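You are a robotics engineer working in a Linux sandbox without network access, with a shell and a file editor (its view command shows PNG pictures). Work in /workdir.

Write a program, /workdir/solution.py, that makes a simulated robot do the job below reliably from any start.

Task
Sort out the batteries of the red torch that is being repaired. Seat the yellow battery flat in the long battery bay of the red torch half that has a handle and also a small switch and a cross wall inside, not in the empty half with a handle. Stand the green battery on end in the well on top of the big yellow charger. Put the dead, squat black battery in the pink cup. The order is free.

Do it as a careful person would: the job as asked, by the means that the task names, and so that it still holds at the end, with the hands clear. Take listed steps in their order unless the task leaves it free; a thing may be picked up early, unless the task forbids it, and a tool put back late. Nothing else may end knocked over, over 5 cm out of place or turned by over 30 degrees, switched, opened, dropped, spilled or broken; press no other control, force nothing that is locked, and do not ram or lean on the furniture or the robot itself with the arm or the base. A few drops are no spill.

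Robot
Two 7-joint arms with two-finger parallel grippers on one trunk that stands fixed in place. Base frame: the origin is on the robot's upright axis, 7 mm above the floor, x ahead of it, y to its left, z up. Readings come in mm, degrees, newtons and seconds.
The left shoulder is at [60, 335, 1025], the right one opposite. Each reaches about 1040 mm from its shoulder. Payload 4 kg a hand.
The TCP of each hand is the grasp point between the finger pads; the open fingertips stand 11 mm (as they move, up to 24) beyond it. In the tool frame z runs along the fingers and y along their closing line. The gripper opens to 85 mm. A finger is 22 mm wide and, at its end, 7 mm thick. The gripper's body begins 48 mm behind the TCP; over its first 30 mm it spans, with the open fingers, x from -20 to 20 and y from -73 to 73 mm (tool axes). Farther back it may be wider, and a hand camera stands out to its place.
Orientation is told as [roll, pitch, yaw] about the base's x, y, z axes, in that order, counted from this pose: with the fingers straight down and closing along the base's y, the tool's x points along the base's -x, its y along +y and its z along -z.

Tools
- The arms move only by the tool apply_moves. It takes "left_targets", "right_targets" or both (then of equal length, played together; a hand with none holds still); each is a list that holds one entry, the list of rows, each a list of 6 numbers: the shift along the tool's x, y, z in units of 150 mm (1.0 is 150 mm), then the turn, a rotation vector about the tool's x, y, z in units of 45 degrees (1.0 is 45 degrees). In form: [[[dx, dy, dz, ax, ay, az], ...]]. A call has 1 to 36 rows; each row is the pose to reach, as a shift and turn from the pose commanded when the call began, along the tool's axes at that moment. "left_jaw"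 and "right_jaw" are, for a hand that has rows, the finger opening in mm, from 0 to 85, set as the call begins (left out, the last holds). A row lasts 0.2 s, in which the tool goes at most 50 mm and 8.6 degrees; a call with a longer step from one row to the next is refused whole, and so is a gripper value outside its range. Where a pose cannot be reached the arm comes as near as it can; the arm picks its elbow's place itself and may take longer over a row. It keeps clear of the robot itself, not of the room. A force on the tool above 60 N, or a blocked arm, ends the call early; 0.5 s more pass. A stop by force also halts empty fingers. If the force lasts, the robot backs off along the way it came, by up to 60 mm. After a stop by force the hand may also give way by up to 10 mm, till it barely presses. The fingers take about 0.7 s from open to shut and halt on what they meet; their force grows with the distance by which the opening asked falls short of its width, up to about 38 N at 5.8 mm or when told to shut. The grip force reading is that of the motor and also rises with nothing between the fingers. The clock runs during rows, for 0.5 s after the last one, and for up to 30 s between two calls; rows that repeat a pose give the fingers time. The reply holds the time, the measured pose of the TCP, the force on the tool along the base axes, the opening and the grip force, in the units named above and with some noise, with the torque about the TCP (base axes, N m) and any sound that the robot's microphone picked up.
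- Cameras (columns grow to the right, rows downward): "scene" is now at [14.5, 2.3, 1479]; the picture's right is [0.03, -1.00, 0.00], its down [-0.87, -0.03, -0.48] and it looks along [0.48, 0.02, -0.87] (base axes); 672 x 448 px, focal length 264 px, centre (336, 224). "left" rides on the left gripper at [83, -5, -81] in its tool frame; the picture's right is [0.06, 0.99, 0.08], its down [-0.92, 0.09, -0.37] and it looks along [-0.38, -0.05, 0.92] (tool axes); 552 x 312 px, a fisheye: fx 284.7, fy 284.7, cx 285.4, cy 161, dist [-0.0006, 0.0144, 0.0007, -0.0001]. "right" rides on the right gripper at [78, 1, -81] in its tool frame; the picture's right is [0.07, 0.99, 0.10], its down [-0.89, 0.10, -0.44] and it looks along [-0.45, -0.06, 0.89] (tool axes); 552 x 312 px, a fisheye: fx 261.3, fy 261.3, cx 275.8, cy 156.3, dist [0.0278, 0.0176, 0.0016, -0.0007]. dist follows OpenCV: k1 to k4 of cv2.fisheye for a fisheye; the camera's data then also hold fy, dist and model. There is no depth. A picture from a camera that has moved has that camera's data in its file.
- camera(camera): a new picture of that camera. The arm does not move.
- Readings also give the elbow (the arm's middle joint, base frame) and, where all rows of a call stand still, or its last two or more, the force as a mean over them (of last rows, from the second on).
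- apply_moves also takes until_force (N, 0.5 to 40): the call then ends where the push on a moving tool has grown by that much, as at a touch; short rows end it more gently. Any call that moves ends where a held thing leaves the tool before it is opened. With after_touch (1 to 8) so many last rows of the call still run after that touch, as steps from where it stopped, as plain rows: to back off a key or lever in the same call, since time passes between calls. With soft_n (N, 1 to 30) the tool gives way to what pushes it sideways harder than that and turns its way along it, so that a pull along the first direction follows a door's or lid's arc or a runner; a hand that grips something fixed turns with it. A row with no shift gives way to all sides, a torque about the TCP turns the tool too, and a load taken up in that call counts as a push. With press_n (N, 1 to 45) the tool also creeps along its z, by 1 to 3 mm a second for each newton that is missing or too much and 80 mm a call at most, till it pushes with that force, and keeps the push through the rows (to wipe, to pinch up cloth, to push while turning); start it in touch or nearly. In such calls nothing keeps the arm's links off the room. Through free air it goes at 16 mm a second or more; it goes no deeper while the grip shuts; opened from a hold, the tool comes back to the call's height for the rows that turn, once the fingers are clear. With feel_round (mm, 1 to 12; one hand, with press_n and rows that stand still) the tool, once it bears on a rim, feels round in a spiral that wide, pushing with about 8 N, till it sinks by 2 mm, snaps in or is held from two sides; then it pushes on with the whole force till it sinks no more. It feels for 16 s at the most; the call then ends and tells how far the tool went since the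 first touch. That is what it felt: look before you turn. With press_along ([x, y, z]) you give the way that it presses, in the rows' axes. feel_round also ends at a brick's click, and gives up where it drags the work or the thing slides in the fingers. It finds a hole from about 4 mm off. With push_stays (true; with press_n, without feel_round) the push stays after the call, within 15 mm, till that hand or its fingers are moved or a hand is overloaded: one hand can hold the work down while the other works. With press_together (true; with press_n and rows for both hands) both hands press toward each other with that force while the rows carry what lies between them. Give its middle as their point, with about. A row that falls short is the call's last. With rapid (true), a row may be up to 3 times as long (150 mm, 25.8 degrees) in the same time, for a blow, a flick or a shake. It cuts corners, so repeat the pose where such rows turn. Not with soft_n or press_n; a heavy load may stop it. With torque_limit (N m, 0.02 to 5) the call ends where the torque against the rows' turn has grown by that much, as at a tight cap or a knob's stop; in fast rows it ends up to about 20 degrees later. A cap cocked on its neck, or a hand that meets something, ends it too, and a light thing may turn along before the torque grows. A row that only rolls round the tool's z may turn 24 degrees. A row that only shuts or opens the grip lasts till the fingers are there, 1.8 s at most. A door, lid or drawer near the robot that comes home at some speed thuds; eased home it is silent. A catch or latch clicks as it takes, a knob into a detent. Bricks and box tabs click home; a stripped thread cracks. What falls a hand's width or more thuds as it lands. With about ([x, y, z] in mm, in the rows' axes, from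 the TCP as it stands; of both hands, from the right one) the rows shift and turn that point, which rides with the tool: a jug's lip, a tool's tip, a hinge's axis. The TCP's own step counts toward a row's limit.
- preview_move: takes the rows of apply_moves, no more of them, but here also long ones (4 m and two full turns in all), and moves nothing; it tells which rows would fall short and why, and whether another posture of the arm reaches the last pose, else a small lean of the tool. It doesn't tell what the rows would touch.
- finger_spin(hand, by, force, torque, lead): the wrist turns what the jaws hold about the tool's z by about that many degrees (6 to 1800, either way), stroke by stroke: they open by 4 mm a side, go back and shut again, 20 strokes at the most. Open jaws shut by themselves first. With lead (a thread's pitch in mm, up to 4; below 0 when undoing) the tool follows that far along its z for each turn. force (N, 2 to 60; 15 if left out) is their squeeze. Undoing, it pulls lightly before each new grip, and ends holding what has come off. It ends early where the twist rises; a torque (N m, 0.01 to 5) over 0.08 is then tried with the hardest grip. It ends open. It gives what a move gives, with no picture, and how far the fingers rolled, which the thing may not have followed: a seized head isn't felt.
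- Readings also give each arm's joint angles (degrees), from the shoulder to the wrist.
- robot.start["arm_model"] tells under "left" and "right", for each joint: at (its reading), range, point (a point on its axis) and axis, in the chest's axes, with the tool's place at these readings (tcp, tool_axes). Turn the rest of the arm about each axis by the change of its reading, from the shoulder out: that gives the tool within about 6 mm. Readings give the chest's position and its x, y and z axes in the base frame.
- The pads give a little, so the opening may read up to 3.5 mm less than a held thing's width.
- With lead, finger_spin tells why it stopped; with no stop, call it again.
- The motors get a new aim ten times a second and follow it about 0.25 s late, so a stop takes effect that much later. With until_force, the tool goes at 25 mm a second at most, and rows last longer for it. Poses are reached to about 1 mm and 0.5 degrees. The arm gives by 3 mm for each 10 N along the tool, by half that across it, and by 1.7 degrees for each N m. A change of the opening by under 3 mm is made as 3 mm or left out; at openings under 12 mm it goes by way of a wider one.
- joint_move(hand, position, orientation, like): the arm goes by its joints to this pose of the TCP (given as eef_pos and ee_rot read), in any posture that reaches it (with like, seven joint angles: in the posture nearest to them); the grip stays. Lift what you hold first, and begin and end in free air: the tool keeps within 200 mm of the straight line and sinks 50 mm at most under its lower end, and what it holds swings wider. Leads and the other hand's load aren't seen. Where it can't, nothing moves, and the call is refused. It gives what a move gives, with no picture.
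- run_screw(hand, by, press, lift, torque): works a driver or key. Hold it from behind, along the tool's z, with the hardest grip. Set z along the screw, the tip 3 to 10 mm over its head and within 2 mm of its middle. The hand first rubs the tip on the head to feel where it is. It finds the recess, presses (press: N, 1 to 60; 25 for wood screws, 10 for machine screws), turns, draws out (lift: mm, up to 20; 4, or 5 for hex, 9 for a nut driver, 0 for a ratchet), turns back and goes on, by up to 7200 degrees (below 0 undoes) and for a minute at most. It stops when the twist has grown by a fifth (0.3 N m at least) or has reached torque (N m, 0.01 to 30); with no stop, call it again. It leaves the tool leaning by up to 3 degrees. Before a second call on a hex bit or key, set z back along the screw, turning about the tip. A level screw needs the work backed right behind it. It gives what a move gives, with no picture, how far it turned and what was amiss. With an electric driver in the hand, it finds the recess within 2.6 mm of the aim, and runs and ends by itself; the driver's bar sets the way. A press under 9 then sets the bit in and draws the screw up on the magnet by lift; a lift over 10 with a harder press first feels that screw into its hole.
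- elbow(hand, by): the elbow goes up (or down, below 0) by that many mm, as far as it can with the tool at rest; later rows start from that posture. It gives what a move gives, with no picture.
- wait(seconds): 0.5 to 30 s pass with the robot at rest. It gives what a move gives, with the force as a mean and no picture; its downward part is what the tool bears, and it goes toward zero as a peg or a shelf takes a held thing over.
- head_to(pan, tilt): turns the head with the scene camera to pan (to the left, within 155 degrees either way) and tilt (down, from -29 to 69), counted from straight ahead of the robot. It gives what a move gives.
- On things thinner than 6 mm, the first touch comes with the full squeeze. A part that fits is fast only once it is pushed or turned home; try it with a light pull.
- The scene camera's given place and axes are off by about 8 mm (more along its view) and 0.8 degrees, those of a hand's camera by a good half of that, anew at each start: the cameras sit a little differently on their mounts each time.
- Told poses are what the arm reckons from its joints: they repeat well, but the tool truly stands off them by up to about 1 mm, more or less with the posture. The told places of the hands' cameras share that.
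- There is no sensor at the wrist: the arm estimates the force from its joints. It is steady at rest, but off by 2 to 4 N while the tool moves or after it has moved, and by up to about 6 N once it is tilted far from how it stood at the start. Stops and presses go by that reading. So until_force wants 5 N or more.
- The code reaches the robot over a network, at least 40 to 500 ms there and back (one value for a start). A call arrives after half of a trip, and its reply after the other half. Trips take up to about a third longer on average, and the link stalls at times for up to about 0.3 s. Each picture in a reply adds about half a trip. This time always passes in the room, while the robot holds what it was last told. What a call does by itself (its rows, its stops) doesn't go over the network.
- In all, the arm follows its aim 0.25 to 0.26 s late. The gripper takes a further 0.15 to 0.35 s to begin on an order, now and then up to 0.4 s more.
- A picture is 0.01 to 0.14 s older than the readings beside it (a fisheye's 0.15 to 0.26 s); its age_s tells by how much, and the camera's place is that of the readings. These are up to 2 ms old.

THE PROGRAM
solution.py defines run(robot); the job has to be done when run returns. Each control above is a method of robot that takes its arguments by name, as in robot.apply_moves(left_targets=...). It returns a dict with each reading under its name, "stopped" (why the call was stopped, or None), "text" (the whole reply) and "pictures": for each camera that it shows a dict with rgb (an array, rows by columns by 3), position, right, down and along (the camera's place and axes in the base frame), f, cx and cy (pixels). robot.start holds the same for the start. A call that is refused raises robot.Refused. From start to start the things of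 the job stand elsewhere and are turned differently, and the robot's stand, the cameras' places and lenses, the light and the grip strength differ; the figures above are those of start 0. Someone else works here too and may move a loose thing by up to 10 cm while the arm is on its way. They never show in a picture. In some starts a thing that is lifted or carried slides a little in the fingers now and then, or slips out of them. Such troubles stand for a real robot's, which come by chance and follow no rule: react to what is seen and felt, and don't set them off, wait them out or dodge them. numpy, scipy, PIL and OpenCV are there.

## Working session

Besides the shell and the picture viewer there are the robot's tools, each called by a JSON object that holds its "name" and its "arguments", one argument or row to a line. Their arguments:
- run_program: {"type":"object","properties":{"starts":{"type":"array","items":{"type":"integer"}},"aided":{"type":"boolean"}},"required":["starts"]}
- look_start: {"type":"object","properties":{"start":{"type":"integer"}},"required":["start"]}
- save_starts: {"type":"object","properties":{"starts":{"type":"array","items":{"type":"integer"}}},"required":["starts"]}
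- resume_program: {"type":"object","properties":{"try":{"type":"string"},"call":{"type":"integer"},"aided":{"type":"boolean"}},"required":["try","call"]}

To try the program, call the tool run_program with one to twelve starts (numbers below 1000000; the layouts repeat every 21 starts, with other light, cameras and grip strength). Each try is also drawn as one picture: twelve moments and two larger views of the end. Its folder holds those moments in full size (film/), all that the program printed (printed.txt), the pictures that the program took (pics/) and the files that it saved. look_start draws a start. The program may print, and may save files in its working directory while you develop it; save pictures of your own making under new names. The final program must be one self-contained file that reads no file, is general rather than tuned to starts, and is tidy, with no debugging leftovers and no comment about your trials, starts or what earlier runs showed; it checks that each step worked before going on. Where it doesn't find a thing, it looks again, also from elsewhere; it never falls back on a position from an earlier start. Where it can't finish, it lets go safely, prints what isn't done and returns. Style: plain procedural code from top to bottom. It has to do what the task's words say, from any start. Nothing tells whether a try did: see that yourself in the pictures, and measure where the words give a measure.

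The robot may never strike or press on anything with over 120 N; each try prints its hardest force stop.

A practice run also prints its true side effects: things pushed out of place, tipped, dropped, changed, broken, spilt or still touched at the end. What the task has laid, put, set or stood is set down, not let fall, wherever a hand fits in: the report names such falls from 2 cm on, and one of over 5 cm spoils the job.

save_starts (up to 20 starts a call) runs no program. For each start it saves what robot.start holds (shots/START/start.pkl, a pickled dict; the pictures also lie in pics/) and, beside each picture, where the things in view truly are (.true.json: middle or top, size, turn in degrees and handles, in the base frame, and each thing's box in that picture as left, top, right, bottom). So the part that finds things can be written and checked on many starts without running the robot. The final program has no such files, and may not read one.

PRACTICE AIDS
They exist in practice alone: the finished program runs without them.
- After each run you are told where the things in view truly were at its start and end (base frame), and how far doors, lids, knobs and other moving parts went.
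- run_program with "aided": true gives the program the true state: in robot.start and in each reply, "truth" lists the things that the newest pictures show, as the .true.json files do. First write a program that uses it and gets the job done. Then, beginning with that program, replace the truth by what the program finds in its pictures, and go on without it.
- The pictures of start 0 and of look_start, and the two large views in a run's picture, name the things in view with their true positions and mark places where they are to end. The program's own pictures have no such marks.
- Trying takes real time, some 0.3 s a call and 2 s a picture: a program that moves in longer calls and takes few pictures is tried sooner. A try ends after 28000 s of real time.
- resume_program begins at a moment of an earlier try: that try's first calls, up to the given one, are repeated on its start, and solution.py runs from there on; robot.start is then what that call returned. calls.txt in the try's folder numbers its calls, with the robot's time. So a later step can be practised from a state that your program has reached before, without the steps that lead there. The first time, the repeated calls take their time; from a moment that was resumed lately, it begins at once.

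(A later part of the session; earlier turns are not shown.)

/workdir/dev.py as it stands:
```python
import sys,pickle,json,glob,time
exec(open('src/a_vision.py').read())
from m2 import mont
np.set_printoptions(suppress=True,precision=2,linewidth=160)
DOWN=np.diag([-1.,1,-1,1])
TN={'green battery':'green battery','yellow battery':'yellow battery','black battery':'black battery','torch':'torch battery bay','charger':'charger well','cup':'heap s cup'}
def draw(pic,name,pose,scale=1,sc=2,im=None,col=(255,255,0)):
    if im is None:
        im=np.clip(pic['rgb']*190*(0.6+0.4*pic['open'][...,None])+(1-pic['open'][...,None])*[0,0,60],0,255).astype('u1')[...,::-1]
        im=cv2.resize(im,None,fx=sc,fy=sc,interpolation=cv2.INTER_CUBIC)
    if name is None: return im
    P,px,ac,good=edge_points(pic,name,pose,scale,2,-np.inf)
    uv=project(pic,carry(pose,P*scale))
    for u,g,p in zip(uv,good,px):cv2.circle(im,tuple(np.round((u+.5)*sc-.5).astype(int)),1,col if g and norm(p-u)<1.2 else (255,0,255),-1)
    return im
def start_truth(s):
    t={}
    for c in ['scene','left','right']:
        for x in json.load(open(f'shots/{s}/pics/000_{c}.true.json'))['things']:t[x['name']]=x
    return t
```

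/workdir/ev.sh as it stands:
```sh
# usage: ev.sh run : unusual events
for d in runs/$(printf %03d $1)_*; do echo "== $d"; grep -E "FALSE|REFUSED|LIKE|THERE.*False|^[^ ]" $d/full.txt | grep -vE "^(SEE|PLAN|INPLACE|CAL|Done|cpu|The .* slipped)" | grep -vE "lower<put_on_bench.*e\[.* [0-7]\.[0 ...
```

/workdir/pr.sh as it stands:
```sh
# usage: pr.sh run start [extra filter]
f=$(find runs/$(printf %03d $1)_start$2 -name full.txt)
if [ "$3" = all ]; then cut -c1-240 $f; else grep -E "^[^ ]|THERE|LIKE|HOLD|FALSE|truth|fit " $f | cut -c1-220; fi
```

{"name": "run_program", "arguments": {
  "starts": [24,25,28,29,30,31,33,34,40,42],
  "aided": true
}}

```text
start 24: the program ran to its end; ended at 538 s after 277 calls; force stops 0; side effects: none; picture: runs/019_start24/film.png
truly, at the start (base frame, mm): yellow battery middle [590.0, -115.0, 781.0], turned -7.0 degrees; torch battery bay top [536.0, 244.0, 770.0], turned -85.0 degrees; green battery middle [484.0, 395.0, 781.0], turned 23.0 degrees; charger well top [551.0, 644.0, 797.0], turned -91.0 degrees; tool stand middle [1155.0, 337.0, 792.0], turned -17.0 degrees; black battery middle [540.0, -178.0, 783.0], turned -96.0 degrees; heap s cup top [593.0, -374.0, 770.0], turned -86.0 degrees; black wire middle [530.0, -62.0, 767.0]; motor shaft middle [604.0, -45.0, 802.0], turned to 0.0 degrees (shut 0.0, open 360.0); red wire middle [540.0, -65.0, 767.0]; torch strap middle [531.0, -238.0, 766.0], its own corners [[585.0, -281.0, 767.0], [495.0, -180.0, 767.0], [480.0, -193.0, 763.0], [569.0, -295.0, 767.0]], 100% lying open; mains cable middle [491.0, -197.0, 748.0]; fan motor middle [614.0, 24.0, 817.0], turned -98.0 degrees; motor cable middle [515.0, 13.0, 767.0]; charging board middle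 [586.0, -50.0, 768.0], turned -23.0 degrees; motor lead middle [527.0, 13.0, 768.0]
truly, at the end (base frame, mm): yellow battery middle [536.0, 248.0, 786.0], turned -84.0 degrees; torch battery bay top [536.0, 247.0, 770.0], turned -84.0 degrees; green battery middle [550.0, 646.0, 844.0], turned 91.0 degrees; charger well top [551.0, 644.0, 797.0], turned -91.0 degrees; tool stand middle [1155.0, 337.0, 792.0], turned -17.0 degrees; black battery middle [594.0, -374.0, 795.0], turned -179.0 degrees; heap s cup top [594.0, -373.0, 770.0], turned -87.0 degrees; charger switch middle [480.0, 701.0, 845.0], slid to 0.0 (shut 0.0, open 12.0); battery charger middle [525.0, 649.0, 803.0], turned -89.0 degrees; pink wire middle [516.0, 502.0, 767.0]; black cable middle [429.0, 536.0, 746.0]
truly, parts that move: motor shaft turns from 0 (shut) to 360 (open) degrees: 0 at the start, 0 to 0 on the way, 0 at the end; charger switch slides from 0 (shut) to 12 (open) mm: 0 at the start, 0 to 0 on the way, 0 at the end; carton flap turns from 0 (shut) to 150 (open) degrees: -0 at the start, -0 to -0 on the way, -0 at the end; meter power key slides from 0 (shut) to 2 (open) mm: -0 at the start, -0 to -0 on the way, -0 at the end; tool drawer slides from 0 (shut) to 260 (open) mm: -0 at the start, -0 to -0 on the way, -0 at the end; iron mains switch turns from -12 (shut) to 12 (open) degrees: -12 at the start, -12 to -12 on the way, -12 at the end; minus contact spring slides from 0 (shut) to 3 (open) mm: -0 at the start, -0 to 1 on the way, 1 at the end; plus contact spring slides from 0 (shut) to 3 (open) mm: -0 at the start, -0 to 1 on the way, 1 at the end
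The black battery slipped out of the fingers.
Done: the green battery into the charger.
Done: the yellow battery into the torch.
Done: the black battery into the cup.

start 25: the program ran to its end; ended at 589 s after 256 calls; force stops 0; side effects: none; picture: runs/019_start25/film.png
truly, at the start (base frame, mm): yellow battery middle [648.0, -133.0, 777.0], turned -8.0 degrees; torch battery bay top [598.0, 226.0, 767.0], turned -86.0 degrees; green battery middle [573.0, 396.0, 777.0], turned 4.0 degrees; tool stand middle [1199.0, 526.0, 788.0], turned -79.0 degrees; black battery middle [597.0, -196.0, 779.0], turned -97.0 degrees; heap s cup top [664.0, -385.0, 766.0], turned -69.0 degrees; torch case middle [621.0, 208.0, 775.0], turned -86.0 degrees
truly, at the end (base frame, mm): yellow battery middle [588.0, 230.0, 782.0], turned -84.0 degrees; torch battery bay top [588.0, 229.0, 767.0], turned -84.0 degrees; green battery middle [624.0, 662.0, 841.0], turned -36.0 degrees; tool stand middle [1199.0, 526.0, 788.0], turned -79.0 degrees; black battery middle [667.0, -385.0, 791.0], turned -175.0 degrees; heap s cup top [664.0, -385.0, 766.0], turned -69.0 degrees
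truly, parts that move: charger switch slides from 0 (shut) to 12 (open) mm: 0 at the start, 0 to 0 on the way, 0 at the end; carton flap turns from 0 (shut) to 150 (open) degrees: -0 at the start, -0 to -0 on the way, -0 at the end; meter power key slides from 0 (shut) to 2 (open) mm: -0 at the start, -0 to -0 on the way, -0 at the end; plus contact spring slides from 0 (shut) to 3 (open) mm: -0 at the start, -0 to -0 on the way, -0 at the end; tool drawer slides from 0 (shut) to 260 (open) mm: -0 at the start, -0 to -0 on the way, -0 at the end; minus contact spring slides from 0 (shut) to 3 (open) mm: -0 at the start, -0 to -0 on the way, -0 at the end; torch switch slides from 0 (shut) to 8 (open) mm: 0 at the start, 0 to 0 on the way, 0 at the end; motor shaft turns from 0 (shut) to 360 (open) degrees: 0 at the start, 0 to 0 on the way, 0 at the end
Done: the green battery into the charger.
Done: the yellow battery into the torch.
Done: the black battery into the cup.

start 28: the program ran to its end; ended at 641 s after 283 calls; force stops 0; side effects: none; picture: runs/019_start28/film.png
truly, at the start (base frame, mm): yellow battery middle [654.0, -233.0, 772.0], turned -11.0 degrees; torch battery bay top [592.0, 157.0, 761.0], turned -97.0 degrees; green battery middle [614.0, 288.0, 772.0], turned 11.0 degrees; charger well top [641.0, 525.0, 788.0], turned -122.0 degrees; tool stand middle [1268.0, 94.0, 783.0], turned -173.0 degrees; black battery middle [599.0, -292.0, 774.0], turned -100.0 degrees; heap s cup top [658.0, -488.0, 761.0], turned -85.0 degrees; torch case middle [610.0, 135.0, 770.0], turned -97.0 degrees; motor cable middle [604.0, -114.0, 767.0]; motor lead middle [618.0, -117.0, 765.0]; motor shaft middle [673.0, -164.0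, 793.0], turned to 0.0 degrees (shut 0.0, open 360.0); mains cable middle [549.0, -308.0, 739.0]; fan motor middle [688.0, -97.0, 808.0], turned -102.0 degrees; motor lead middle [573.0, -42.0, 756.0]; torch strap middle [586.0, -351.0, 757.0], its own corners [[636.0, -399.0, 758.0], [554.0, -290.0, 758.0], [538.0, -303.0, 754.0], [619.0, -411.0, 758.0]], 100% lying open; charging board middle [654.0, -168.0, 759.0], turned -27.0 degrees
truly, at the end (base frame, mm): yellow battery middle [591.0, 160.0, 777.0], turned -97.0 degrees; torch battery bay top [591.0, 159.0, 761.0], turned -97.0 degrees; green battery middle [640.0, 524.0, 835.0], turned 60.0 degrees; charger well top [641.0, 525.0, 788.0], turned -122.0 degrees; tool stand middle [1268.0, 94.0, 783.0], turned -173.0 degrees; black battery middle [656.0, -488.0, 786.0], turned 176.0 degrees; heap s cup top [658.0, -488.0, 761.0], turned -85.0 degrees; charger switch middle [611.0, 611.0, 836.0], slid to 0.0 (shut 0.0, open 12.0)
truly, parts that move: motor shaft turns from 0 (shut) to 360 (open) degrees: 0 at the start, 0 to 0 on the way, 0 at the end; charger switch slides from 0 (shut) to 12 (open) mm: 0 at the start, 0 to 0 on the way, 0 at the end; carton flap turns from 0 (shut) to 150 (open) degrees: -0 at the start, -0 to -0 on the way, -0 at the end; meter power key slides from 0 (shut) to 2 (open) mm: -0 at the start, -0 to -0 on the way, -0 at the end; plus contact spring slides from 0 (shut) to 3 (open) mm: -0 at the start, -0 to -0 on the way, -0 at the end; minus contact spring slides from 0 (shut) to 3 (open) mm: -0 at the start, -0 to -0 on the way, -0 at the end; torch switch slides from 0 (shut) to 8 (open) mm: 0 at the start, 0 to 0 on the way, 0 at the end; tool drawer slides from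 0 (shut) to 260 (open) mm: -0 at the start, -0 to -0 on the way, -0 at the end
The green battery slipped out of the fingers.
REFUSED joint_move it found no way there; nothing moved
Done: the green battery into the charger.
Done: the yellow battery into the torch.
Done: the black battery into the cup.

start 29: the program ran to its end; ended at 547 s after 259 calls; force stops 0; side effects: none; picture: runs/019_start29/film.png
truly, at the start (base frame, mm): yellow battery middle [610.0, -264.0, 777.0], turned -17.0 degrees; torch battery bay top [621.0, 99.0, 766.0], turned -95.0 degrees; green battery middle [629.0, 256.0, 777.0], turned -5.0 degrees; charger well top [670.0, 514.0, 792.0], turned 129.0 degrees; tool stand middle [1304.0, 152.0, 788.0], turned 31.0 degrees; black battery middle [549.0, -317.0, 779.0], turned -106.0 degrees; heap s cup top [557.0, -544.0, 766.0], turned -107.0 degrees; red wire middle [569.0, -206.0, 763.0]; motor shaft middle [636.0, -198.0, 798.0], turned to 0.0 degrees (shut 0.0, open 360.0); motor cable middle [562.0, -130.0, 763.0]; motor lead middle [574.0, -138.0, 766.0]; motor lead middle [564.0, -116.0, 763.0]; mains cable middle [497.0, -327.0, 743.0]; fan motor middle [658.0, -132.0, 813.0], turned -108.0 degrees; torch strap middle [530.0, -375.0, 762.0], its own corners [[575.0, -427.0, 763.0], [504.0, -311.0, 763.0], [487.0, -321.0, 759.0], [557.0, -437.0, 763.0]], 100% lying open; charging board middle [617.0, -200.0, 764.0], turned -33.0 degrees
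truly, at the end (base frame, mm): yellow battery middle [607.0, 105.0, 782.0], turned -96.0 degrees; torch battery bay top [607.0, 103.0, 766.0], turned -96.0 degrees; green battery middle [670.0, 515.0, 840.0], turned 131.0 degrees; charger well top [670.0, 514.0, 792.0], turned 129.0 degrees; tool stand middle [1304.0, 152.0, 788.0], turned 31.0 degrees; black battery middle [555.0, -540.0, 791.0], turned 148.0 degrees; heap s cup top [555.0, -542.0, 766.0], turned -107.0 degrees; plastic cup middle [555.0, -542.0, 807.0], turned -107.0 degrees
truly, parts that move: motor shaft turns from 0 (shut) to 360 (open) degrees: 0 at the start, 0 to 0 on the way, 0 at the end; charger switch slides from 0 (shut) to 12 (open) mm: 0 at the start, 0 to 0 on the way, 0 at the end; carton flap turns from 0 (shut) to 150 (open) degrees: -0 at the start, -0 to -0 on the way, -0 at the end; meter power key slides from 0 (shut) to 2 (open) mm: -0 at the start, -0 to -0 on the way, -0 at the end; plus contact spring slides from 0 (shut) to 3 (open) mm: -0 at the start, -0 to -0 on the way, -0 at the end; minus contact spring slides from 0 (shut) to 3 (open) mm: -0 at the start, -0 to -0 on the way, -0 at the end; tool drawer slides from 0 (shut) to 260 (open) mm: -0 at the start, -0 to -0 on the way, -0 at the end; iron mains switch turns from -12 (shut) to 12 (open) degrees: -12 at the start, -12 to -12 on the way, -12 at the end
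Done: the green battery into the charger.
Done: the yellow battery into the torch.
Done: the black battery into the cup.

start 30: the program ran to its end; ended at 575 s after 256 calls; force stops 0; side effects: none; picture: runs/019_start30/film.png
truly, at the start (base frame, mm): yellow battery middle [619.0, -141.0, 776.0], turned -7.0 degrees; torch battery bay top [567.0, 218.0, 766.0], turned -85.0 degrees; green battery middle [531.0, 338.0, 776.0], turned -7.0 degrees; tool stand middle [1249.0, 243.0, 787.0], turned 65.0 degrees; black battery middle [569.0, -204.0, 778.0], turned -96.0 degrees; heap s cup top [640.0, -424.0, 765.0], turned -71.0 degrees; red wire middle [569.0, -91.0, 763.0]; motor shaft middle [634.0, -69.0, 802.0], turned to 0.0 degrees (shut 0.0, open 360.0); motor cable middle [549.0, -17.0, 763.0]; motor lead middle [562.0, -22.0, 765.0]; mains cable middle [520.0, -223.0, 743.0]; motor lead middle [548.0, -4.0, 762.0]; fan motor middle [644.0, 1.0, 812.0], turned -98.0 degrees; torch strap middle [560.0, -264.0, 762.0], its own corners [[614.0, -308.0, 762.0], [524.0, -206.0, 762.0], [509.0, -219.0, 759.0], [598.0, -321.0, 763.0]], 100% lying open; charging board middle [615.0, -76.0, 764.0], turned -23.0 degrees; torn strap end middle [644.0, -186.0, 762.0], its own corners [[623.0, -194.0, 762.0], [663.0, -199.0, 762.0], [665.0, -178.0, 762.0], [626.0, -173.0, 762.0]], 100% lying open
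truly, at the end (base frame, mm): yellow battery middle [567.0, 220.0, 781.0], turned -86.0 degrees; torch battery bay top [567.0, 219.0, 766.0], turned -86.0 degrees; green battery middle [652.0, 534.0, 840.0], turned -76.0 degrees; charger well top [652.0, 534.0, 792.0], turned -77.0 degrees; tool stand middle [1249.0, 243.0, 787.0], turned 65.0 degrees; black battery middle [646.0, -424.0, 790.0], turned 178.0 degrees; heap s cup top [642.0, -424.0, 765.0], turned -71.0 degrees; charger switch middle [571.0, 574.0, 841.0], slid to 0.0 (shut 0.0, open 12.0)
truly, parts that move: motor shaft turns from 0 (shut) to 360 (open) degrees: 0 at the start, 0 to 0 on the way, 0 at the end; charger switch slides from 0 (shut) to 12 (open) mm: 0 at the start, 0 to 0 on the way, 0 at the end; carton flap turns from 0 (shut) to 150 (open) degrees: -0 at the start, -0 to -0 on the way, -0 at the end; meter power key slides from 0 (shut) to 2 (open) mm: -0 at the start, -0 to -0 on the way, -0 at the end; tool drawer slides from 0 (shut) to 260 (open) mm: -0 at the start, -0 to -0 on the way, -0 at the end; iron mains switch turns from -12 (shut) to 12 (open) degrees: -12 at the start, -12 to -12 on the way, -12 at the end; minus contact spring slides from 0 (shut) to 3 (open) mm: -0 at the start, -0 to 1 on the way, 1 at the end; plus contact spring slides from 0 (shut) to 3 (open) mm: -0 at the start, -0 to 1 on the way, 1 at the end
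Done: the green battery into the charger.
Done: the yellow battery into the torch.
Done: the black battery into the cup.

start 31: the program ran to its end; ended at 602 s after 267 calls; force stops 0; side effects: none; picture: runs/019_start31/film.png
truly, at the start (base frame, mm): yellow battery middle [584.0, -169.0, 773.0], turned -7.0 degrees; torch battery bay top [530.0, 190.0, 763.0], turned -85.0 degrees; green battery middle [499.0, 327.0, 773.0], turned -31.0 degrees; tool stand middle [1162.0, 345.0, 784.0], turned -51.0 degrees; black battery middle [534.0, -232.0, 775.0], turned -96.0 degrees; heap s cup top [564.0, -433.0, 762.0], turned -82.0 degrees; torch case middle [553.0, 172.0, 771.0], turned -85.0 degrees; motor cable middle [524.0, -53.0, 769.0]; motor lead middle [526.0, -50.0, 762.0]; motor shaft middle [599.0, -97.0, 797.0], turned to 0.0 degrees (shut 0.0, open 360.0); red wire middle [534.0, -119.0, 760.0]; fan motor middle [608.0, -28.0, 809.0], turned -98.0 degrees; motor lead middle [489.0, 19.0, 757.0]; charging board middle [580.0, -104.0, 761.0], turned -23.0 degrees; mains cable middle [485.0, -251.0, 740.0]
truly, at the end (base frame, mm): yellow battery middle [529.0, 195.0, 778.0], turned -85.0 degrees; torch battery bay top [528.0, 193.0, 763.0], turned -85.0 degrees; green battery middle [539.0, 603.0, 836.0], turned 65.0 degrees; charger well top [539.0, 603.0, 789.0], turned 72.0 degrees; tool stand middle [1162.0, 345.0, 784.0], turned -51.0 degrees; black battery middle [565.0, -433.0, 787.0], turned -178.0 degrees; heap s cup top [564.0, -433.0, 762.0], turned -82.0 degrees; plastic cup middle [564.0, -433.0, 803.0], turned -82.0 degrees; battery charger middle [561.0, 590.0, 796.0], turned 74.0 degrees; charger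 cord middle [510.0, 644.0, 791.0]
truly, parts that move: motor shaft turns from 0 (shut) to 360 (open) degrees: 0 at the start, 0 to 0 on the way, 0 at the end; charger switch slides from 0 (shut) to 12 (open) mm: 0 at the start, 0 to 0 on the way, 0 at the end; carton flap turns from 0 (shut) to 150 (open) degrees: -0 at the start, -0 to -0 on the way, -0 at the end; meter power key slides from 0 (shut) to 2 (open) mm: -0 at the start, -0 to -0 on the way, -0 at the end; plus contact spring slides from 0 (shut) to 3 (open) mm: -0 at the start, -0 to 1 on the way, 1 at the end; minus contact spring slides from 0 (shut) to 3 (open) mm: -0 at the start, -0 to 1 on the way, 1 at the end; tool drawer slides from 0 (shut) to 260 (open) mm: -0 at the start, -0 to -0 on the way, -0 at the end; iron mains switch turns from -12 (shut) to 12 (open) degrees: -12 at the start, -12 to -12 on the way, -12 at the end
Done: the green battery into the charger.
Done: the yellow battery into the torch.
Done: the black battery into the cup.

start 33: the program ran to its end; ended at 1212 s after 610 calls; force stops 0; side effects: battery new was dropped, not set down; picture: runs/019_start33/film.png
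truly, at the start (base frame, mm): yellow battery middle [649.0, -157.0, 782.0], turned -6.0 degrees; torch battery bay top [588.0, 200.0, 771.0], turned -84.0 degrees; green battery middle [536.0, 360.0, 782.0], turned -159.0 degrees; tool stand middle [1224.0, 329.0, 793.0], turned 129.0 degrees; black battery middle [600.0, -222.0, 784.0], turned -95.0 degrees; heap s cup top [698.0, -407.0, 771.0], turned -103.0 degrees; iron cord middle [706.0, -652.0, 774.0]; torch switch middle [566.0, 105.0, 783.0], slid to 0.0 (shut 0.0, open 8.0); soldering iron middle [749.0, -551.0, 791.0], turned -21.0 degrees; torch case middle [612.0, 183.0, 780.0], turned -84.0 degrees; plastic cup middle [698.0, -407.0, 812.0], turned -103.0 degrees; loose torch wire middle [608.0, 130.0, 774.0]; motor lead middle [551.0, 36.0, 766.0]
truly, at the end (base frame, mm): yellow battery middle [641.0, -130.0, 783.0], turned -24.0 degrees; torch battery bay top [588.0, 200.0, 771.0], turned -84.0 degrees; green battery middle [614.0, 644.0, 845.0], turned 114.0 degrees; tool stand middle [1224.0, 329.0, 793.0], turned 129.0 degrees; black battery middle [701.0, -408.0, 796.0], turned 0.0 degrees; heap s cup top [699.0, -408.0, 771.0], turned -102.0 degrees
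truly, parts that move: torch switch slides from 0 (shut) to 8 (open) mm: 0 at the start, 0 to 0 on the way, 0 at the end; charger switch slides from 0 (shut) to 12 (open) mm: 0 at the start, 0 to 0 on the way, 0 at the end; carton flap turns from 0 (shut) to 150 (open) degrees: -0 at the start, -0 to -0 on the way, -0 at the end; meter power key slides from 0 (shut) to 2 (open) mm: -0 at the start, -0 to -0 on the way, -0 at the end; tool drawer slides from 0 (shut) to 260 (open) mm: -0 at the start, -0 to -0 on the way, -0 at the end; minus contact spring slides from 0 (shut) to 3 (open) mm: -0 at the start, -0 to -0 on the way, -0 at the end; plus contact spring slides from 0 (shut) to 3 (open) mm: -0 at the start, -0 to -0 on the way, -0 at the end; motor shaft turns from 0 (shut) to 360 (open) degrees: 0 at the start, 0 to 17 on the way, 15.4 at the end
The green battery slipped out of the fingers.
The yellow battery slipped out of the fingers.
Done: the green battery into the charger.
Not done: the yellow battery into the torch.
Done: the black battery into the cup.

start 34: the program ran to its end; ended at 510 s after 261 calls; force stops 0; side effects: none; picture: runs/019_start34/film.png
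truly, at the start (base frame, mm): yellow battery middle [536.0, -265.0, 772.0], turned -17.0 degrees; torch battery bay top [544.0, 98.0, 761.0], turned -95.0 degrees; green battery middle [513.0, 291.0, 772.0], turned -93.0 degrees; charger well top [591.0, 535.0, 787.0], turned -26.0 degrees; tool stand middle [1264.0, 230.0, 782.0], turned -83.0 degrees; black battery middle [475.0, -319.0, 773.0], turned -106.0 degrees; heap s cup top [496.0, -546.0, 760.0], turned -93.0 degrees; motor shaft middle [562.0, -197.0, 795.0], turned to 0.0 degrees (shut 0.0, open 360.0); fan motor middle [583.0, -131.0, 807.0], turned -108.0 degrees; red wire middle [495.0, -207.0, 758.0]; black wire middle [485.0, -203.0, 758.0]; charging board middle [542.0, -201.0, 759.0], turned -33.0 degrees; torn strap end middle [553.0, -313.0, 757.0], its own corners [[531.0, -318.0, 757.0], [569.0, -329.0, 757.0], [575.0, -309.0, 757.0], [537.0, -297.0, 757.0]], 100% lying open; torch head middle [614.0, -310.0, 783.0], turned -98.0 degrees; motor lead middle [510.0, -146.0, 764.0]; torch strap middle [457.0, -376.0, 757.0], its own corners [[502.0, -428.0, 758.0], [431.0, -313.0, 757.0], [414.0, -323.0, 754.0], [485.0, -439.0, 758.0]], 100% lying open
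truly, at the end (base frame, mm): yellow battery middle [548.0, 101.0, 776.0], turned -95.0 degrees; torch battery bay top [548.0, 99.0, 761.0], turned -95.0 degrees; green battery middle [590.0, 535.0, 835.0], turned -24.0 degrees; charger well top [591.0, 535.0, 787.0], turned -26.0 degrees; tool stand middle [1264.0, 230.0, 782.0], turned -83.0 degrees; black battery middle [501.0, -545.0, 785.0], turned 147.0 degrees; heap s cup top [498.0, -546.0, 760.0], turned -93.0 degrees; charger switch middle [509.0, 495.0, 836.0], slid to 0.0 (shut 0.0, open 12.0); plastic cup middle [498.0, -546.0, 802.0], turned -93.0 degrees; battery charger middle [575.0, 514.0, 794.0], turned -24.0 degrees
truly, parts that move: motor shaft turns from 0 (shut) to 360 (open) degrees: 0 at the start, 0 to 0 on the way, 0 at the end; charger switch slides from 0 (shut) to 12 (open) mm: 0 at the start, 0 to 0 on the way, 0 at the end; carton flap turns from 0 (shut) to 150 (open) degrees: -0 at the start, -0 to -0 on the way, -0 at the end; meter power key slides from 0 (shut) to 2 (open) mm: -0 at the start, -0 to -0 on the way, -0 at the end; plus contact spring slides from 0 (shut) to 3 (open) mm: -0 at the start, -0 to 1 on the way, 1 at the end; tool drawer slides from 0 (shut) to 260 (open) mm: -0 at the start, -0 to -0 on the way, -0 at the end; iron mains switch turns from -12 (shut) to 12 (open) degrees: -12 at the start, -12 to -12 on the way, -12 at the end; minus contact spring slides from 0 (shut) to 3 (open) mm: -0 at the start, -0 to 1 on the way, 1 at the end
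Done: the green battery into the charger.
Done: the yellow battery into the torch.
Done: the black battery into the cup.

start 40: the program ran to its end; ended at 576 s after 256 calls; force stops 0; side effects: none; picture: runs/019_start40/film.png
truly, at the start (base frame, mm): yellow battery middle [643.0, -121.0, 771.0], turned -6.0 degrees; torch battery bay top [583.0, 237.0, 761.0], turned -84.0 degrees; green battery middle [558.0, 396.0, 771.0], turned -2.0 degrees; charger well top [539.0, 679.0, 787.0], turned -1.0 degrees; tool stand middle [1202.0, 484.0, 782.0], turned 106.0 degrees; black battery middle [594.0, -185.0, 773.0], turned -95.0 degrees; heap s cup top [679.0, -363.0, 760.0], turned -86.0 degrees; motor cable middle [582.0, -7.0, 767.0]; red wire middle [592.0, -72.0, 757.0]; motor shaft middle [656.0, -51.0, 792.0], turned to 0.0 degrees (shut 0.0, open 360.0); motor lead middle [584.0, -4.0, 761.0]; fan motor middle [665.0, 17.0, 807.0], turned -97.0 degrees; motor lead middle [569.0, 15.0, 758.0]; mains cable middle [546.0, -205.0, 738.0]; charging board middle [638.0, -56.0, 758.0], turned -22.0 degrees; torch strap middle [587.0, -245.0, 757.0], its own corners [[641.0, -288.0, 757.0], [549.0, -187.0, 757.0], [534.0, -201.0, 753.0], [626.0, -301.0, 757.0]], 100% lying open
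truly, at the end (base frame, mm): yellow battery middle [583.0, 241.0, 776.0], turned -84.0 degrees; torch battery bay top [583.0, 239.0, 761.0], turned -84.0 degrees; green battery middle [536.0, 679.0, 835.0], turned 3.0 degrees; charger well top [539.0, 679.0, 787.0], turned -1.0 degrees; tool stand middle [1202.0, 484.0, 782.0], turned 106.0 degrees; black battery middle [678.0, -363.0, 785.0], turned -176.0 degrees; charger switch middle [481.0, 609.0, 836.0], slid to 0.0 (shut 0.0, open 12.0)
truly, parts that move: motor shaft turns from 0 (shut) to 360 (open) degrees: 0 at the start, 0 to 0 on the way, 0 at the end; charger switch slides from 0 (shut) to 12 (open) mm: 0 at the start, 0 to 0 on the way, 0 at the end; carton flap turns from 0 (shut) to 150 (open) degrees: -0 at the start, -0 to -0 on the way, -0 at the end; meter power key slides from 0 (shut) to 2 (open) mm: -0 at the start, -0 to -0 on the way, -0 at the end; plus contact spring slides from 0 (shut) to 3 (open) mm: -0 at the start, -0 to -0 on the way, -0 at the end; minus contact spring slides from 0 (shut) to 3 (open) mm: -0 at the start, -0 to 1 on the way, 1 at the end; tool drawer slides from 0 (shut) to 260 (open) mm: -0 at the start, -0 to -0 on the way, -0 at the end; torch switch slides from 0 (shut) to 8 (open) mm: 0 at the start, 0 to 0 on the way, 0 at the end
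Done: the green battery into the charger.
Done: the yellow battery into the torch.
Done: the black battery into the cup.

start 42: the program ran to its end; ended at 503 s after 254 calls; force stops 0; side effects: none; picture: runs/019_start42/film.png
truly, at the start (base frame, mm): yellow battery middle [603.0, -169.0, 768.0], turned -9.0 degrees; torch battery bay top [563.0, 192.0, 758.0], turned -87.0 degrees; green battery middle [510.0, 346.0, 768.0], turned 98.0 degrees; charger well top [560.0, 652.0, 785.0], turned 67.0 degrees; tool stand middle [1182.0, 227.0, 779.0], turned -176.0 degrees; black battery middle [550.0, -230.0, 770.0], turned -98.0 degrees; heap s cup top [632.0, -421.0, 757.0], turned -99.0 degrees; motor shaft middle [620.0, -99.0, 790.0], turned to 0.0 degrees (shut 0.0, open 360.0); red wire middle [554.0, -117.0, 754.0]; fan motor middle [632.0, -31.0, 804.0], turned -100.0 degrees; motor lead middle [551.0, -47.0, 758.0]; motor lead middle [550.0, -35.0, 760.0]; motor cable middle [526.0, -29.0, 754.0]; torch case middle [586.0, 173.0, 766.0], turned -87.0 degrees; charging board middle [601.0, -104.0, 756.0], turned -25.0 degrees; mains cable middle [501.0, -247.0, 735.0]
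truly, at the end (base frame, mm): yellow battery middle [564.0, 197.0, 773.0], turned -88.0 degrees; torch battery bay top [564.0, 196.0, 758.0], turned -88.0 degrees; green battery middle [561.0, 654.0, 832.0], turned 178.0 degrees; charger well top [560.0, 653.0, 785.0], turned 67.0 degrees; tool stand middle [1182.0, 227.0, 779.0], turned -176.0 degrees; black battery middle [640.0, -420.0, 782.0], turned -179.0 degrees; heap s cup top [636.0, -423.0, 757.0], turned -99.0 degrees
truly, parts that move: motor shaft turns from 0 (shut) to 360 (open) degrees: 0 at the start, 0 to 0 on the way, 0 at the end; charger switch slides from 0 (shut) to 12 (open) mm: -0 at the start, -0 to -0 on the way, -0 at the end; carton flap turns from 0 (shut) to 150 (open) degrees: -0 at the start, -0 to -0 on the way, -0 at the end; meter power key slides from 0 (shut) to 2 (open) mm: -0 at the start, -0 to -0 on the way, -0 at the end; tool drawer slides from 0 (shut) to 260 (open) mm: -0 at the start, -0 to -0 on the way, -0 at the end; minus contact spring slides from 0 (shut) to 3 (open) mm: -0 at the start, -0 to 1 on the way, 1 at the end; plus contact spring slides from 0 (shut) to 3 (open) mm: -0 at the start, -0 to 1 on the way, 1 at the end; torch switch slides from 0 (shut) to 8 (open) mm: 0 at the start, 0 to 0 on the way, 0 at the end
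Done: the green battery into the charger.
Done: the yellow battery into the torch.
Done: the black battery into the cup.
```

```bash
cd /workdir && bash ev.sh 19
```

```text
== runs/019_start24
  mv c96 t189.3 lower<put_in_well l [550.3 628.2 878.9] e[0.1 0.6 6.9] 0.2 w44.2  TOUCH 
  mv c143 t283.9 lower<put_in_bay l [535.2 248.8 808.4] e[-0.3  5.3  7.2] 6.0 w44.2  TOUCH 
  mv c181 t357.9 go<cross r [ 546.6 -179.4  846.7] e[-0.4  0.1  0.3] 0.3 w36.5  LOST 
== runs/019_start25
  mv c145 t342.5 lower<put_in_bay l [596.7 235.  807. ] e[-0.1  1.5  4.7] 1.4 w44.0  TOUCH 
== runs/019_start28
  mv c87 t201.5 go<cross l [580.3 281.8 887.8] e[-0.1  0.  -6.6] 0.2 w24.8  LOST 
REFUSED joint_move it found no way there; nothing moved
== runs/019_start29
  mv c148 t320.2 lower<put_in_bay l [622.8 111.7 805. ] e[0.5 3.9 5.7] 4.8 w44.1  TOUCH 
== runs/019_start30
  mv c145 t334.8 lower<put_in_bay l [564.6 223.7 803.4] e[-0.6  5.3  7.7] 7.4 w44.0  TOUCH 
== runs/019_start31
  mv c144 t340.9 lower<put_in_bay l [529.6 197.4 800.6] e[-0.6  5.7  7.5] 7.3 w43.9  TOUCH 
== runs/019_start33
  mv c89 t176.9 go<cross l [567.2 371.7 899. ] e[ 0.3 -0.6 -5.6] 0.1 w14.0  LOST 
  mv c159 t316.6 cross<travel l [615.9  28.4 947.6] e[  29.2 -151.4   -7. ] 35.6 w26.0  LOST [('heard', 'thud')]
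   LIKE [26 42  0 62 -3 66 22] [40.6, 54.1, -2.1, 42.9, 11.4, 67.2, -31.0]
  mv c185 t366.9 lower<take_up l [ 636.2 -128.5  804. ] e[ 0.4 -0.6 20.4] 0.5 w58.4  TOUCH 
  mv c212 t420.0 lower<take_up l [ 636.6 -128.4  803.2] e[ 0.3  0.1 21.6] 0.6 w58.4  TOUCH 
  mv c238 t475.5 lower<take_up l [ 629.8 -125.4  803.8] e[-0.  -0.6 18.1] 0.7 w58.4  TOUCH 
  mv c264 t528.1 lower<take_up l [ 633.3 -127.1  804.1] e[-0.5 -0.1 18.2] 0.5 w58.4  TOUCH 
  mv c290 t583.0 lower<take_up l [ 637.8 -129.1  803.6] e[ 0.2 -0.8 19.8] 0.5 w58.4  TOUCH 
  mv c317 t637.5 lower<take_up l [ 638.3 -129.2  802.6] e[-1.4 -1.9 18.7] 0.6 w58.4  TOUCH 
  mv c434 t854.7 lower<take_up l [ 629.9 -125.7  804.1] e[-0.1 -0.2 17.4] 0.7 w58.4  TOUCH 
  mv c460 t906.2 lower<take_up l [ 637.9 -129.2  803.6] e[-0.9 -1.  18.4] 0.3 w58.4  TOUCH 
  mv c487 t960.7 lower<take_up l [ 633.5 -127.2  804. ] e[-1.6 -1.3 16. ] 0.6 w58.0  TOUCH 
  mv c513 t1016.1 lower<take_up l [ 629.7 -125.5  803.8] e[-0.9 -0.7 16.1] 0.6 w58.4  TOUCH 
  mv c539 t1069.4 lower<take_up l [ 638.3 -129.1  802.8] e[ 0.1 -0.1 19.5] 0.2 w58.4  TOUCH 
  mv c566 t1125.5 lower<take_up l [ 637.9 -129.1  803.7] e[-0.7 -0.7 18.3] 0.2 w58.4  TOUCH 
  mv c593 t1179.2 lower<take_up l [ 633.4 -127.1  804.2] e[ 0.1 -0.6 17.6] 0.3 w58.0  TOUCH 
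Not done: the yellow battery into the torch.
== runs/019_start34
  mv c140 t286.0 lower<put_in_bay r [543.5  94.3 800.4] e[0.3 2.3 4.5] 1.5 w44.0  TOUCH 
  mv c220 t443.1 lower<put_in_cup r [ 495.9 -546.6  836.1] e[ 0.5  0.3 72.5] 0.1 w33.9  TOUCH 
== runs/019_start40
  mv c145 t336.3 lower<put_in_bay l [582.8 243.8 797.3] e[-0.   4.6  7.9] 6.0 w43.9  TOUCH 
== runs/019_start42
  mv c142 t297.2 lower<put_in_bay l [563.6 199.5 796.2] e[-0.2  6.3  7.6] 7.6 w43.9  TOUCH 
```

```bash
cd /workdir && bash pr.sh 19 33 | cut -c1-200 | sed -n 1,75p
```

```text
CAL 762.0 (767, 2378) 767.23 [[-0.06, -2.32, -7.03, -0.12, -0.0, 0.2], [1.41, 4.27, 4.93, -0.06, -0.02, -0.18]]
SEE charger [17, 18] [568.7 636.  767.2] (0.908, <[614.3 644.9 767.2] yaw-74.0 upz+ lean0.0>, 0.994)
INPLACE green battery False 
SEE green battery [19, 20] [551.9 362.6 782.2] (0.955, <[536.8 359.4 782.2] yaw-159.3 upz+ lean0.0>, 0.999)
PLAN {cost:4.28, hand:left, grip:<[-33.5   0.   11.7] yaw0.0 upz- lean30.0>, width:44, goal:<[ 0.   0.  79.5] yaw0.0 upx- lean0.0>, name:green battery, target:charger, height:105}
     truth 21 green b [536 360 782] -159 0; charger [614 645 798] -76 
   THERE green battery p21 True 79/80 79/80 79/80 79/80 79/80 d[-0.6  0.4  0.7] r0.0 <[536.1 359.8 782.9] yaw-159.3 upz+ lean0.0>
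  mv c89 t176.9 go<cross l [567.2 371.7 899. ] e[ 0.3 -0.6 -5.6] 0.1 j[-16  59 -22  47   8 103 158] F[1.1, -1.4, -1.2] w14.0 FALSE stopped in row 6 (left hand): the held thing left the tool 
The green battery slipped out of the fingers.
SEE charger [22, 23] [614.3 644.9 767.2] (0.898, <[614.3 644.9 767.2] yaw-74.0 upz+ lean0.0>, 0.994)
INPLACE green battery False 
SEE green battery [24, 25] [536.3 359.4 881.7] (0.964, <[543.2 362.4 782.2] yaw-160.3 upz+ lean0.0>, 0.999)
PLAN {cost:4.62, hand:left, grip:<[-32.7   0.   12.1] yaw0.0 upz- lean25.0>, width:44, goal:<[ 0.   0.  79.5] yaw0.0 upx- lean0.0>, name:green battery, target:charger, height:105}
     truth 26 green b [542 363 782] -160 0
   THERE green battery p26 True 79/80 79/80 79/80 79/80 79/80 d[-0.7  0.4  0.6] r-0.1 <[542.5 362.8 782.8] yaw-160.4 upz+ lean0.0>
     truth 27 green b [614 645 914] 171 90; charger [614 645 798] -76 
   HOLD green battery p27 None 48/52 49/52 47/52 31/53 43/51 30/60 14/34 d[0.9 0.2 0.3] r[-0.  -0.6  0.1] <[614.4 644.7 913.6] yaw-74.1 upx- lean0.6>
   THERE charger p27 True 100/113 101/114 100/113 102/113 98/113 d[-0.3 -1.4  0.3] r-0.7 <[614.1 643.4 767.5] yaw-74.8 upz+ lean0.0>
SEE charger [28, 29] [614.1 643.4 767.5] (0.819, <[614.2 644.8 767.2] yaw-74.1 upz+ lean0.0>, 0.994)
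   fit is_in_place green battery pics[28, 29] (<[614.2 643.6 846.3] yaw-74.9 upx- lean0.3>, 1, 64/64) d[-0.  -1.2 -0.5] r[ 0.1  0.2 -0.9]
INPLACE green battery True 
SEE torch [30, 31] [580.4 192.4 767.2] (0.858, <[588.7 199.5 767.2] yaw-84.0 upz+ lean0.0>, 1.01)
INPLACE yellow battery False 
SEE yellow battery [32, 33] [ 617.7 -157.1  782.2] (0.983, <[ 649.9 -157.8  782.2] yaw-6.0 upz+ lean0.0>, 0.997)
PLAN {cost:16, hand:left, grip:<[-7.6  0.  20.6] yaw0.0 upz- lean20.0>, width:44, goal:<[ 0.  0. 20.] yaw0.0 upz+ lean0.0>, name:yellow battery, target:torch, height:135}
     truth 34 yellow  [ 649 -157  782] -6 0; torch b [588 200 771] -84 
   THERE yellow battery p34 True 80/80 80/80 80/80 80/80 80/80 d[ 0.1 -0.2  0.6] r-0.2 <[ 650.1 -157.9  782.8] yaw-6.2 upz+ lean0.0>
  mv c159 t316.6 cross<travel l [615.9  28.4 947.6] e[  29.2 -151.4   -7. ] 35.6 j[ 40  54  -2  42  11  67 -31] F[0.7, -1.2, -1.9] w26.0 FALSE stopped (left hand): the held thing left the tool [('hear
   LIKE [26 42  0 62 -3 66 22] [40.6, 54.1, -2.1, 42.9, 11.4, 67.2, -31.0]
The yellow battery slipped out of the fingers.
SEE torch [35, 36] [588.7 199.5 767.2] (0.868, <[589.  199.4 767.2] yaw-84.0 upz+ lean0.0>, 1.01)
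INPLACE yellow battery False 
SEE yellow battery [37, 38] [ 651.3 -125.   920.3] (0.98, <[ 641.6 -130.3  782.2] yaw-23.3 upz+ lean0.0>, 1)
PLAN {cost:16.7, hand:left, grip:<[-5.7  0.  20.2] yaw0.0 upz- lean15.0>, width:44, goal:<[ 0.  0. 20.] yaw0.0 upz+ lean0.0>, name:yellow battery, target:torch, height:135}
     truth 39 yellow  [ 641 -130  783] -24 1; torch b [588 200 771] -84 
   THERE yellow battery p39 True 80/80 80/80 80/80 80/80 80/80 d[-0.2 -0.5  1.5] r-0.3 <[ 641.4 -130.8  783.7] yaw-23.7 upz+ lean0.0>
  mv c185 t366.9 lower<take_up l [ 636.2 -128.5  804. ] e[ 0.4 -0.6 20.4] 0.5 j[ 40  60   0  49   6  55 -20] F[0.6, -1.0, 2.2] w58.4 FALSE stopped in row 12 (left hand): TOUCH 
SEE torch [40, 41] [589.  199.4 767.2] (0.879, <[588.8 199.4 767.2] yaw-84.0 upz+ lean0.0>, 1.01)
INPLACE yellow battery False 
SEE yellow battery [42, 43] [ 641.4 -130.8  783.7] (0.977, <[ 641.6 -130.3  782.2] yaw-23.5 upz+ lean0.0>, 1)
PLAN {cost:19.3, hand:left, grip:<[-5.7 -0.  20.2] yaw180.0 upz- lean15.0>, width:44, goal:<[ 0.  0. 20.] yaw0.0 upz+ lean0.0>, name:yellow battery, target:torch, height:135}
     truth 44 yellow  [ 641 -130  783] -24 1; torch b [588 200 771] -84 
   THERE yellow battery p44 True 96/98 93/98 98/98 96/98 96/98 d[ 0.3 -0.4  0.7] r-0.3 <[ 641.9 -130.7  782.9] yaw-23.8 upz+ lean0.0>
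  mv c212 t420.0 lower<take_up l [ 636.6 -128.4  803.2] e[ 0.3  0.1 21.6] 0.6 j[ 33  61 -19  49  25  57 150] F[0.4, -0.5, 0.2] w58.4 FALSE stopped in row 11 (left hand): TOUCH 
SEE torch [45, 46] [588.8 199.4 767.2] (0.852, <[588.9 199.3 767.2] yaw-84.0 upz+ lean0.0>, 1.01)
INPLACE yellow battery False 
SEE yellow battery [47, 48] [ 641.9 -130.7  782.9] (0.976, <[ 641.6 -130.5  782.2] yaw-23.5 upz+ lean0.0>, 1)
PLAN {cost:28.7, hand:left, grip:<[-12.7   0.   20.4] yaw0.0 upz- lean35.0>, width:44, goal:<[ 0.  0. 20.] yaw0.0 upz+ lean0.0>, name:yellow battery, target:torch, height:135}
     truth 49 yellow  [ 641 -130  783] -24 1; torch b [588 200 771] -84 
   THERE yellow battery p49 True 80/80 80/80 80/80 80/80 80/80 d[-0.1 -0.   1.1] r-0.0 <[ 641.5 -130.5  783.3] yaw-23.6 upz+ lean0.0>
  mv c238 t475.5 lower<take_up l [ 629.8 -125.4  803.8] e[-0.  -0.6 18.1] 0.7 j[ 39  51  -7  80  52  21 -64] F[1.2, -0.5, -0.1] w58.4 FALSE stopped in row 12 (left hand): TOUCH 
SEE torch [50, 51] [588.9 199.3 767.2] (0.87, <[589.  199.3 767.2] yaw-84.0 upz+ lean0.0>, 1.01)
INPLACE yellow battery False 
SEE yellow battery [52, 53] [ 641.5 -130.5  783.3] (0.975, <[ 641.5 -130.3  782.2] yaw-23.5 upz+ lean0.0>, 1)
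PLAN {cost:33.1, hand:left, grip:<[-9.4 -0.  20.7] yaw180.0 upz- lean25.0>, width:44, goal:<[ 0.  0. 20.] yaw0.0 upz+ lean0.0>, name:yellow battery, target:torch, height:135}
     truth 54 yellow  [ 641 -130  783] -24 1; torch b [588 200 771] -84 
   THERE yellow battery p54 True 88/98 88/98 90/98 88/98 88/98 d[ 0.4 -0.7  1.2] r-0.5 <[ 641.9 -131.   783.4] yaw-24.0 upz+ lean0.0>
  mv c264 t528.1 lower<take_up l [ 633.3 -127.1  804.1] e[-0.5 -0.1 18.2] 0.5 j[ 33  55 -17  67  36  38 138] F[0.1, -0.5, 1.7] w58.4 FALSE stopped in row 12 (left hand): TOUCH 
SEE torch [55, 56] [589.  199.3 767.2] (0.869, <[588.9 199.4 767.2] yaw-84.0 upz+ lean0.0>, 1.01)
INPLACE yellow battery False 
SEE yellow battery [57, 58] [ 641.9 -131.   783.4] (0.98, <[ 641.5 -130.3  782.2] yaw-23.6 upz+ lean0.0>, 1)
PLAN {cost:37, hand:left, grip:<[-3.8  0.  19.7] yaw0.0 upz- lean10.0>, width:44, goal:<[ 0.  0. 20.] yaw0.0 upz+ lean0.0>, name:yellow battery, target:torch, height:135}
     truth 59 yellow  [ 641 -130  783] -24 1; torch b [588 200 771] -84 
   THERE yellow battery p59 True 79/80 79/80 79/80 79/80 79/80 d[-0.2 -0.4  1.6] r-0.2 <[ 641.3 -130.7  783.8] yaw-23.7 upz+ lean0.0>
  mv c290 t583.0 lower<take_up l [ 637.8 -129.1  803.6] e[ 0.2 -0.8 19.8] 0.5 j[ 39  65  -1  38   4  66 -17] F[0.4, -1.6, -0.9] w58.4 FALSE stopped in row 12 (left hand): TOUCH 
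SEE torch [60, 61] [588.9 199.4 767.2] (0.875, <[589.1 199.3 767.2] yaw-84.0 upz+ lean0.0>, 1.01)
INPLACE yellow battery False 
SEE yellow battery [62, 63] [ 641.3 -130.7  783.8] (0.978, <[ 641.5 -130.3  782.2] yaw-23.5 upz+ lean0.0>, 1)
PLAN {cost:47.4, hand:left, grip:<[-3.8 -0.  19.7] yaw180.0 upz- lean10.0>, width:44, goal:<[ 0.  0. 20.] yaw0.0 upz+ lean0.0>, name:yellow battery, target:torch, height:135}
     truth 64 yellow  [ 641 -130  783] -24 1; torch b [588 200 771] -84 
   THERE yellow battery p64 True 95/98 95/98 95/98 93/98 95/98 d[ 0.3 -0.4  0.7] r-0.3 <[ 641.8 -130.8  782.9] yaw-23.8 upz+ lean0.0>
  mv c317 t637.5 lower<take_up l [ 638.3 -129.2  802.6] e[-1.4 -1.9 18.7] 0.6 j[ 34  66 -21  38  24  68 155] F[-0.1, -2.8, 0.5] w58.4 FALSE stopped in row 13 (left hand): TOUCH 
SEE torch [65, 66] [589.1 199.3 767.2] (0.886, <[589.  199.3 767.2] yaw-84.0 upz+ lean0.0>, 1.01)
INPLACE yellow battery False 
SEE cup [67, 68] [ 678.  -406.   767.2] (0.924, <[ 698.6 -407.5  767.2] yaw-1.6 upz+ lean0.0>, 0.997)
```

```bash
cd /workdir && python3 lg.py 19:33 1.5 32 34 37 39 && grep -nE "c15[0-9] |c16[0-1] " runs/019_start33/full.txt | cut -c1-230; sed -n 150,162p runs/019_start33/calls.txt | cut -c1-200
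```

```text
47:  mv c150 t293.6 set_jaw<cross l [ 380.1  500.1 1190.1] e[ 0. -0.  0.] 0.2 j[-26   7   2  72   0 100  28] F[2.2, 0.1, -0.5] w58.4   
48:  mv c151 t297.0 cross<travel l [ 510.6  174.4 1057.1] e[ 0.5 -0.8  0.2] 0.3 j[ 24  19   0  81   9  73 -24] F[0.4, 0.2, -1.8] w58.4   
49:  mv c152 t299.8 cross<travel l [ 642.4 -157.   924.3] e[-0.1 -0.2  0. ] 0.1 j[ 44  59   0  35  12  69 -41] F[1.5, -1.2, -0.4] w58.4   
50:  mv c153 t305.5 lower<cross l [ 642.4 -157.   846.8] e[ 0.2  0.3 -0.1] 0.1 j[ 44  62   0  43  15  59 -44] F[-1.1, -1.2, -0.1] w58.4   
53:  mv c156 t310.6 lower<take_up l [ 642.5 -157.1  803.4] e[-0.6  0.2 -0.4] 0.1 j[ 44  64   0  46  15  54 -46] F[2.5, 0.2, -1.6] w58.4   
54:  mv c157 t312.8 set_jaw<take_up l [ 642.3 -157.   803.2] e[-0.4  0.4  0.3] 0.1 j[ 44  64   0  46  15  54 -46] F[1.1, 1.0, -1.6] w44.0   
55:  mv c158 t314.9 go<cross l [ 642.1 -156.9  937.8] e[0.3 0.3 0.2] 0.1 j[ 44  58   0  33  13  72 -41] F[1.9, -0.3, -3.6] w44.0   
56:  mv c159 t316.6 cross<travel l [615.9  28.4 947.6] e[  29.2 -151.4   -7. ] 35.6 j[ 40  54  -2  42  11  67 -31] F[0.7, -1.2, -1.9] w26.0 FALSE stopped (left hand): the held thing left the tool [('heard', 'thud')]
150 293.6 s apply_moves
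151 297.0 s joint_move
152 299.8 s joint_move
153 305.5 s apply_moves
154 306.9 s wait
155 307.0 s camera
156 310.6 s apply_moves
157 312.8 s apply_moves
158 314.9 s apply_moves
159 316.6 s joint_move
160 317.7 s wait
161 320.2 s apply_moves
162 323.8 s joint_move
```

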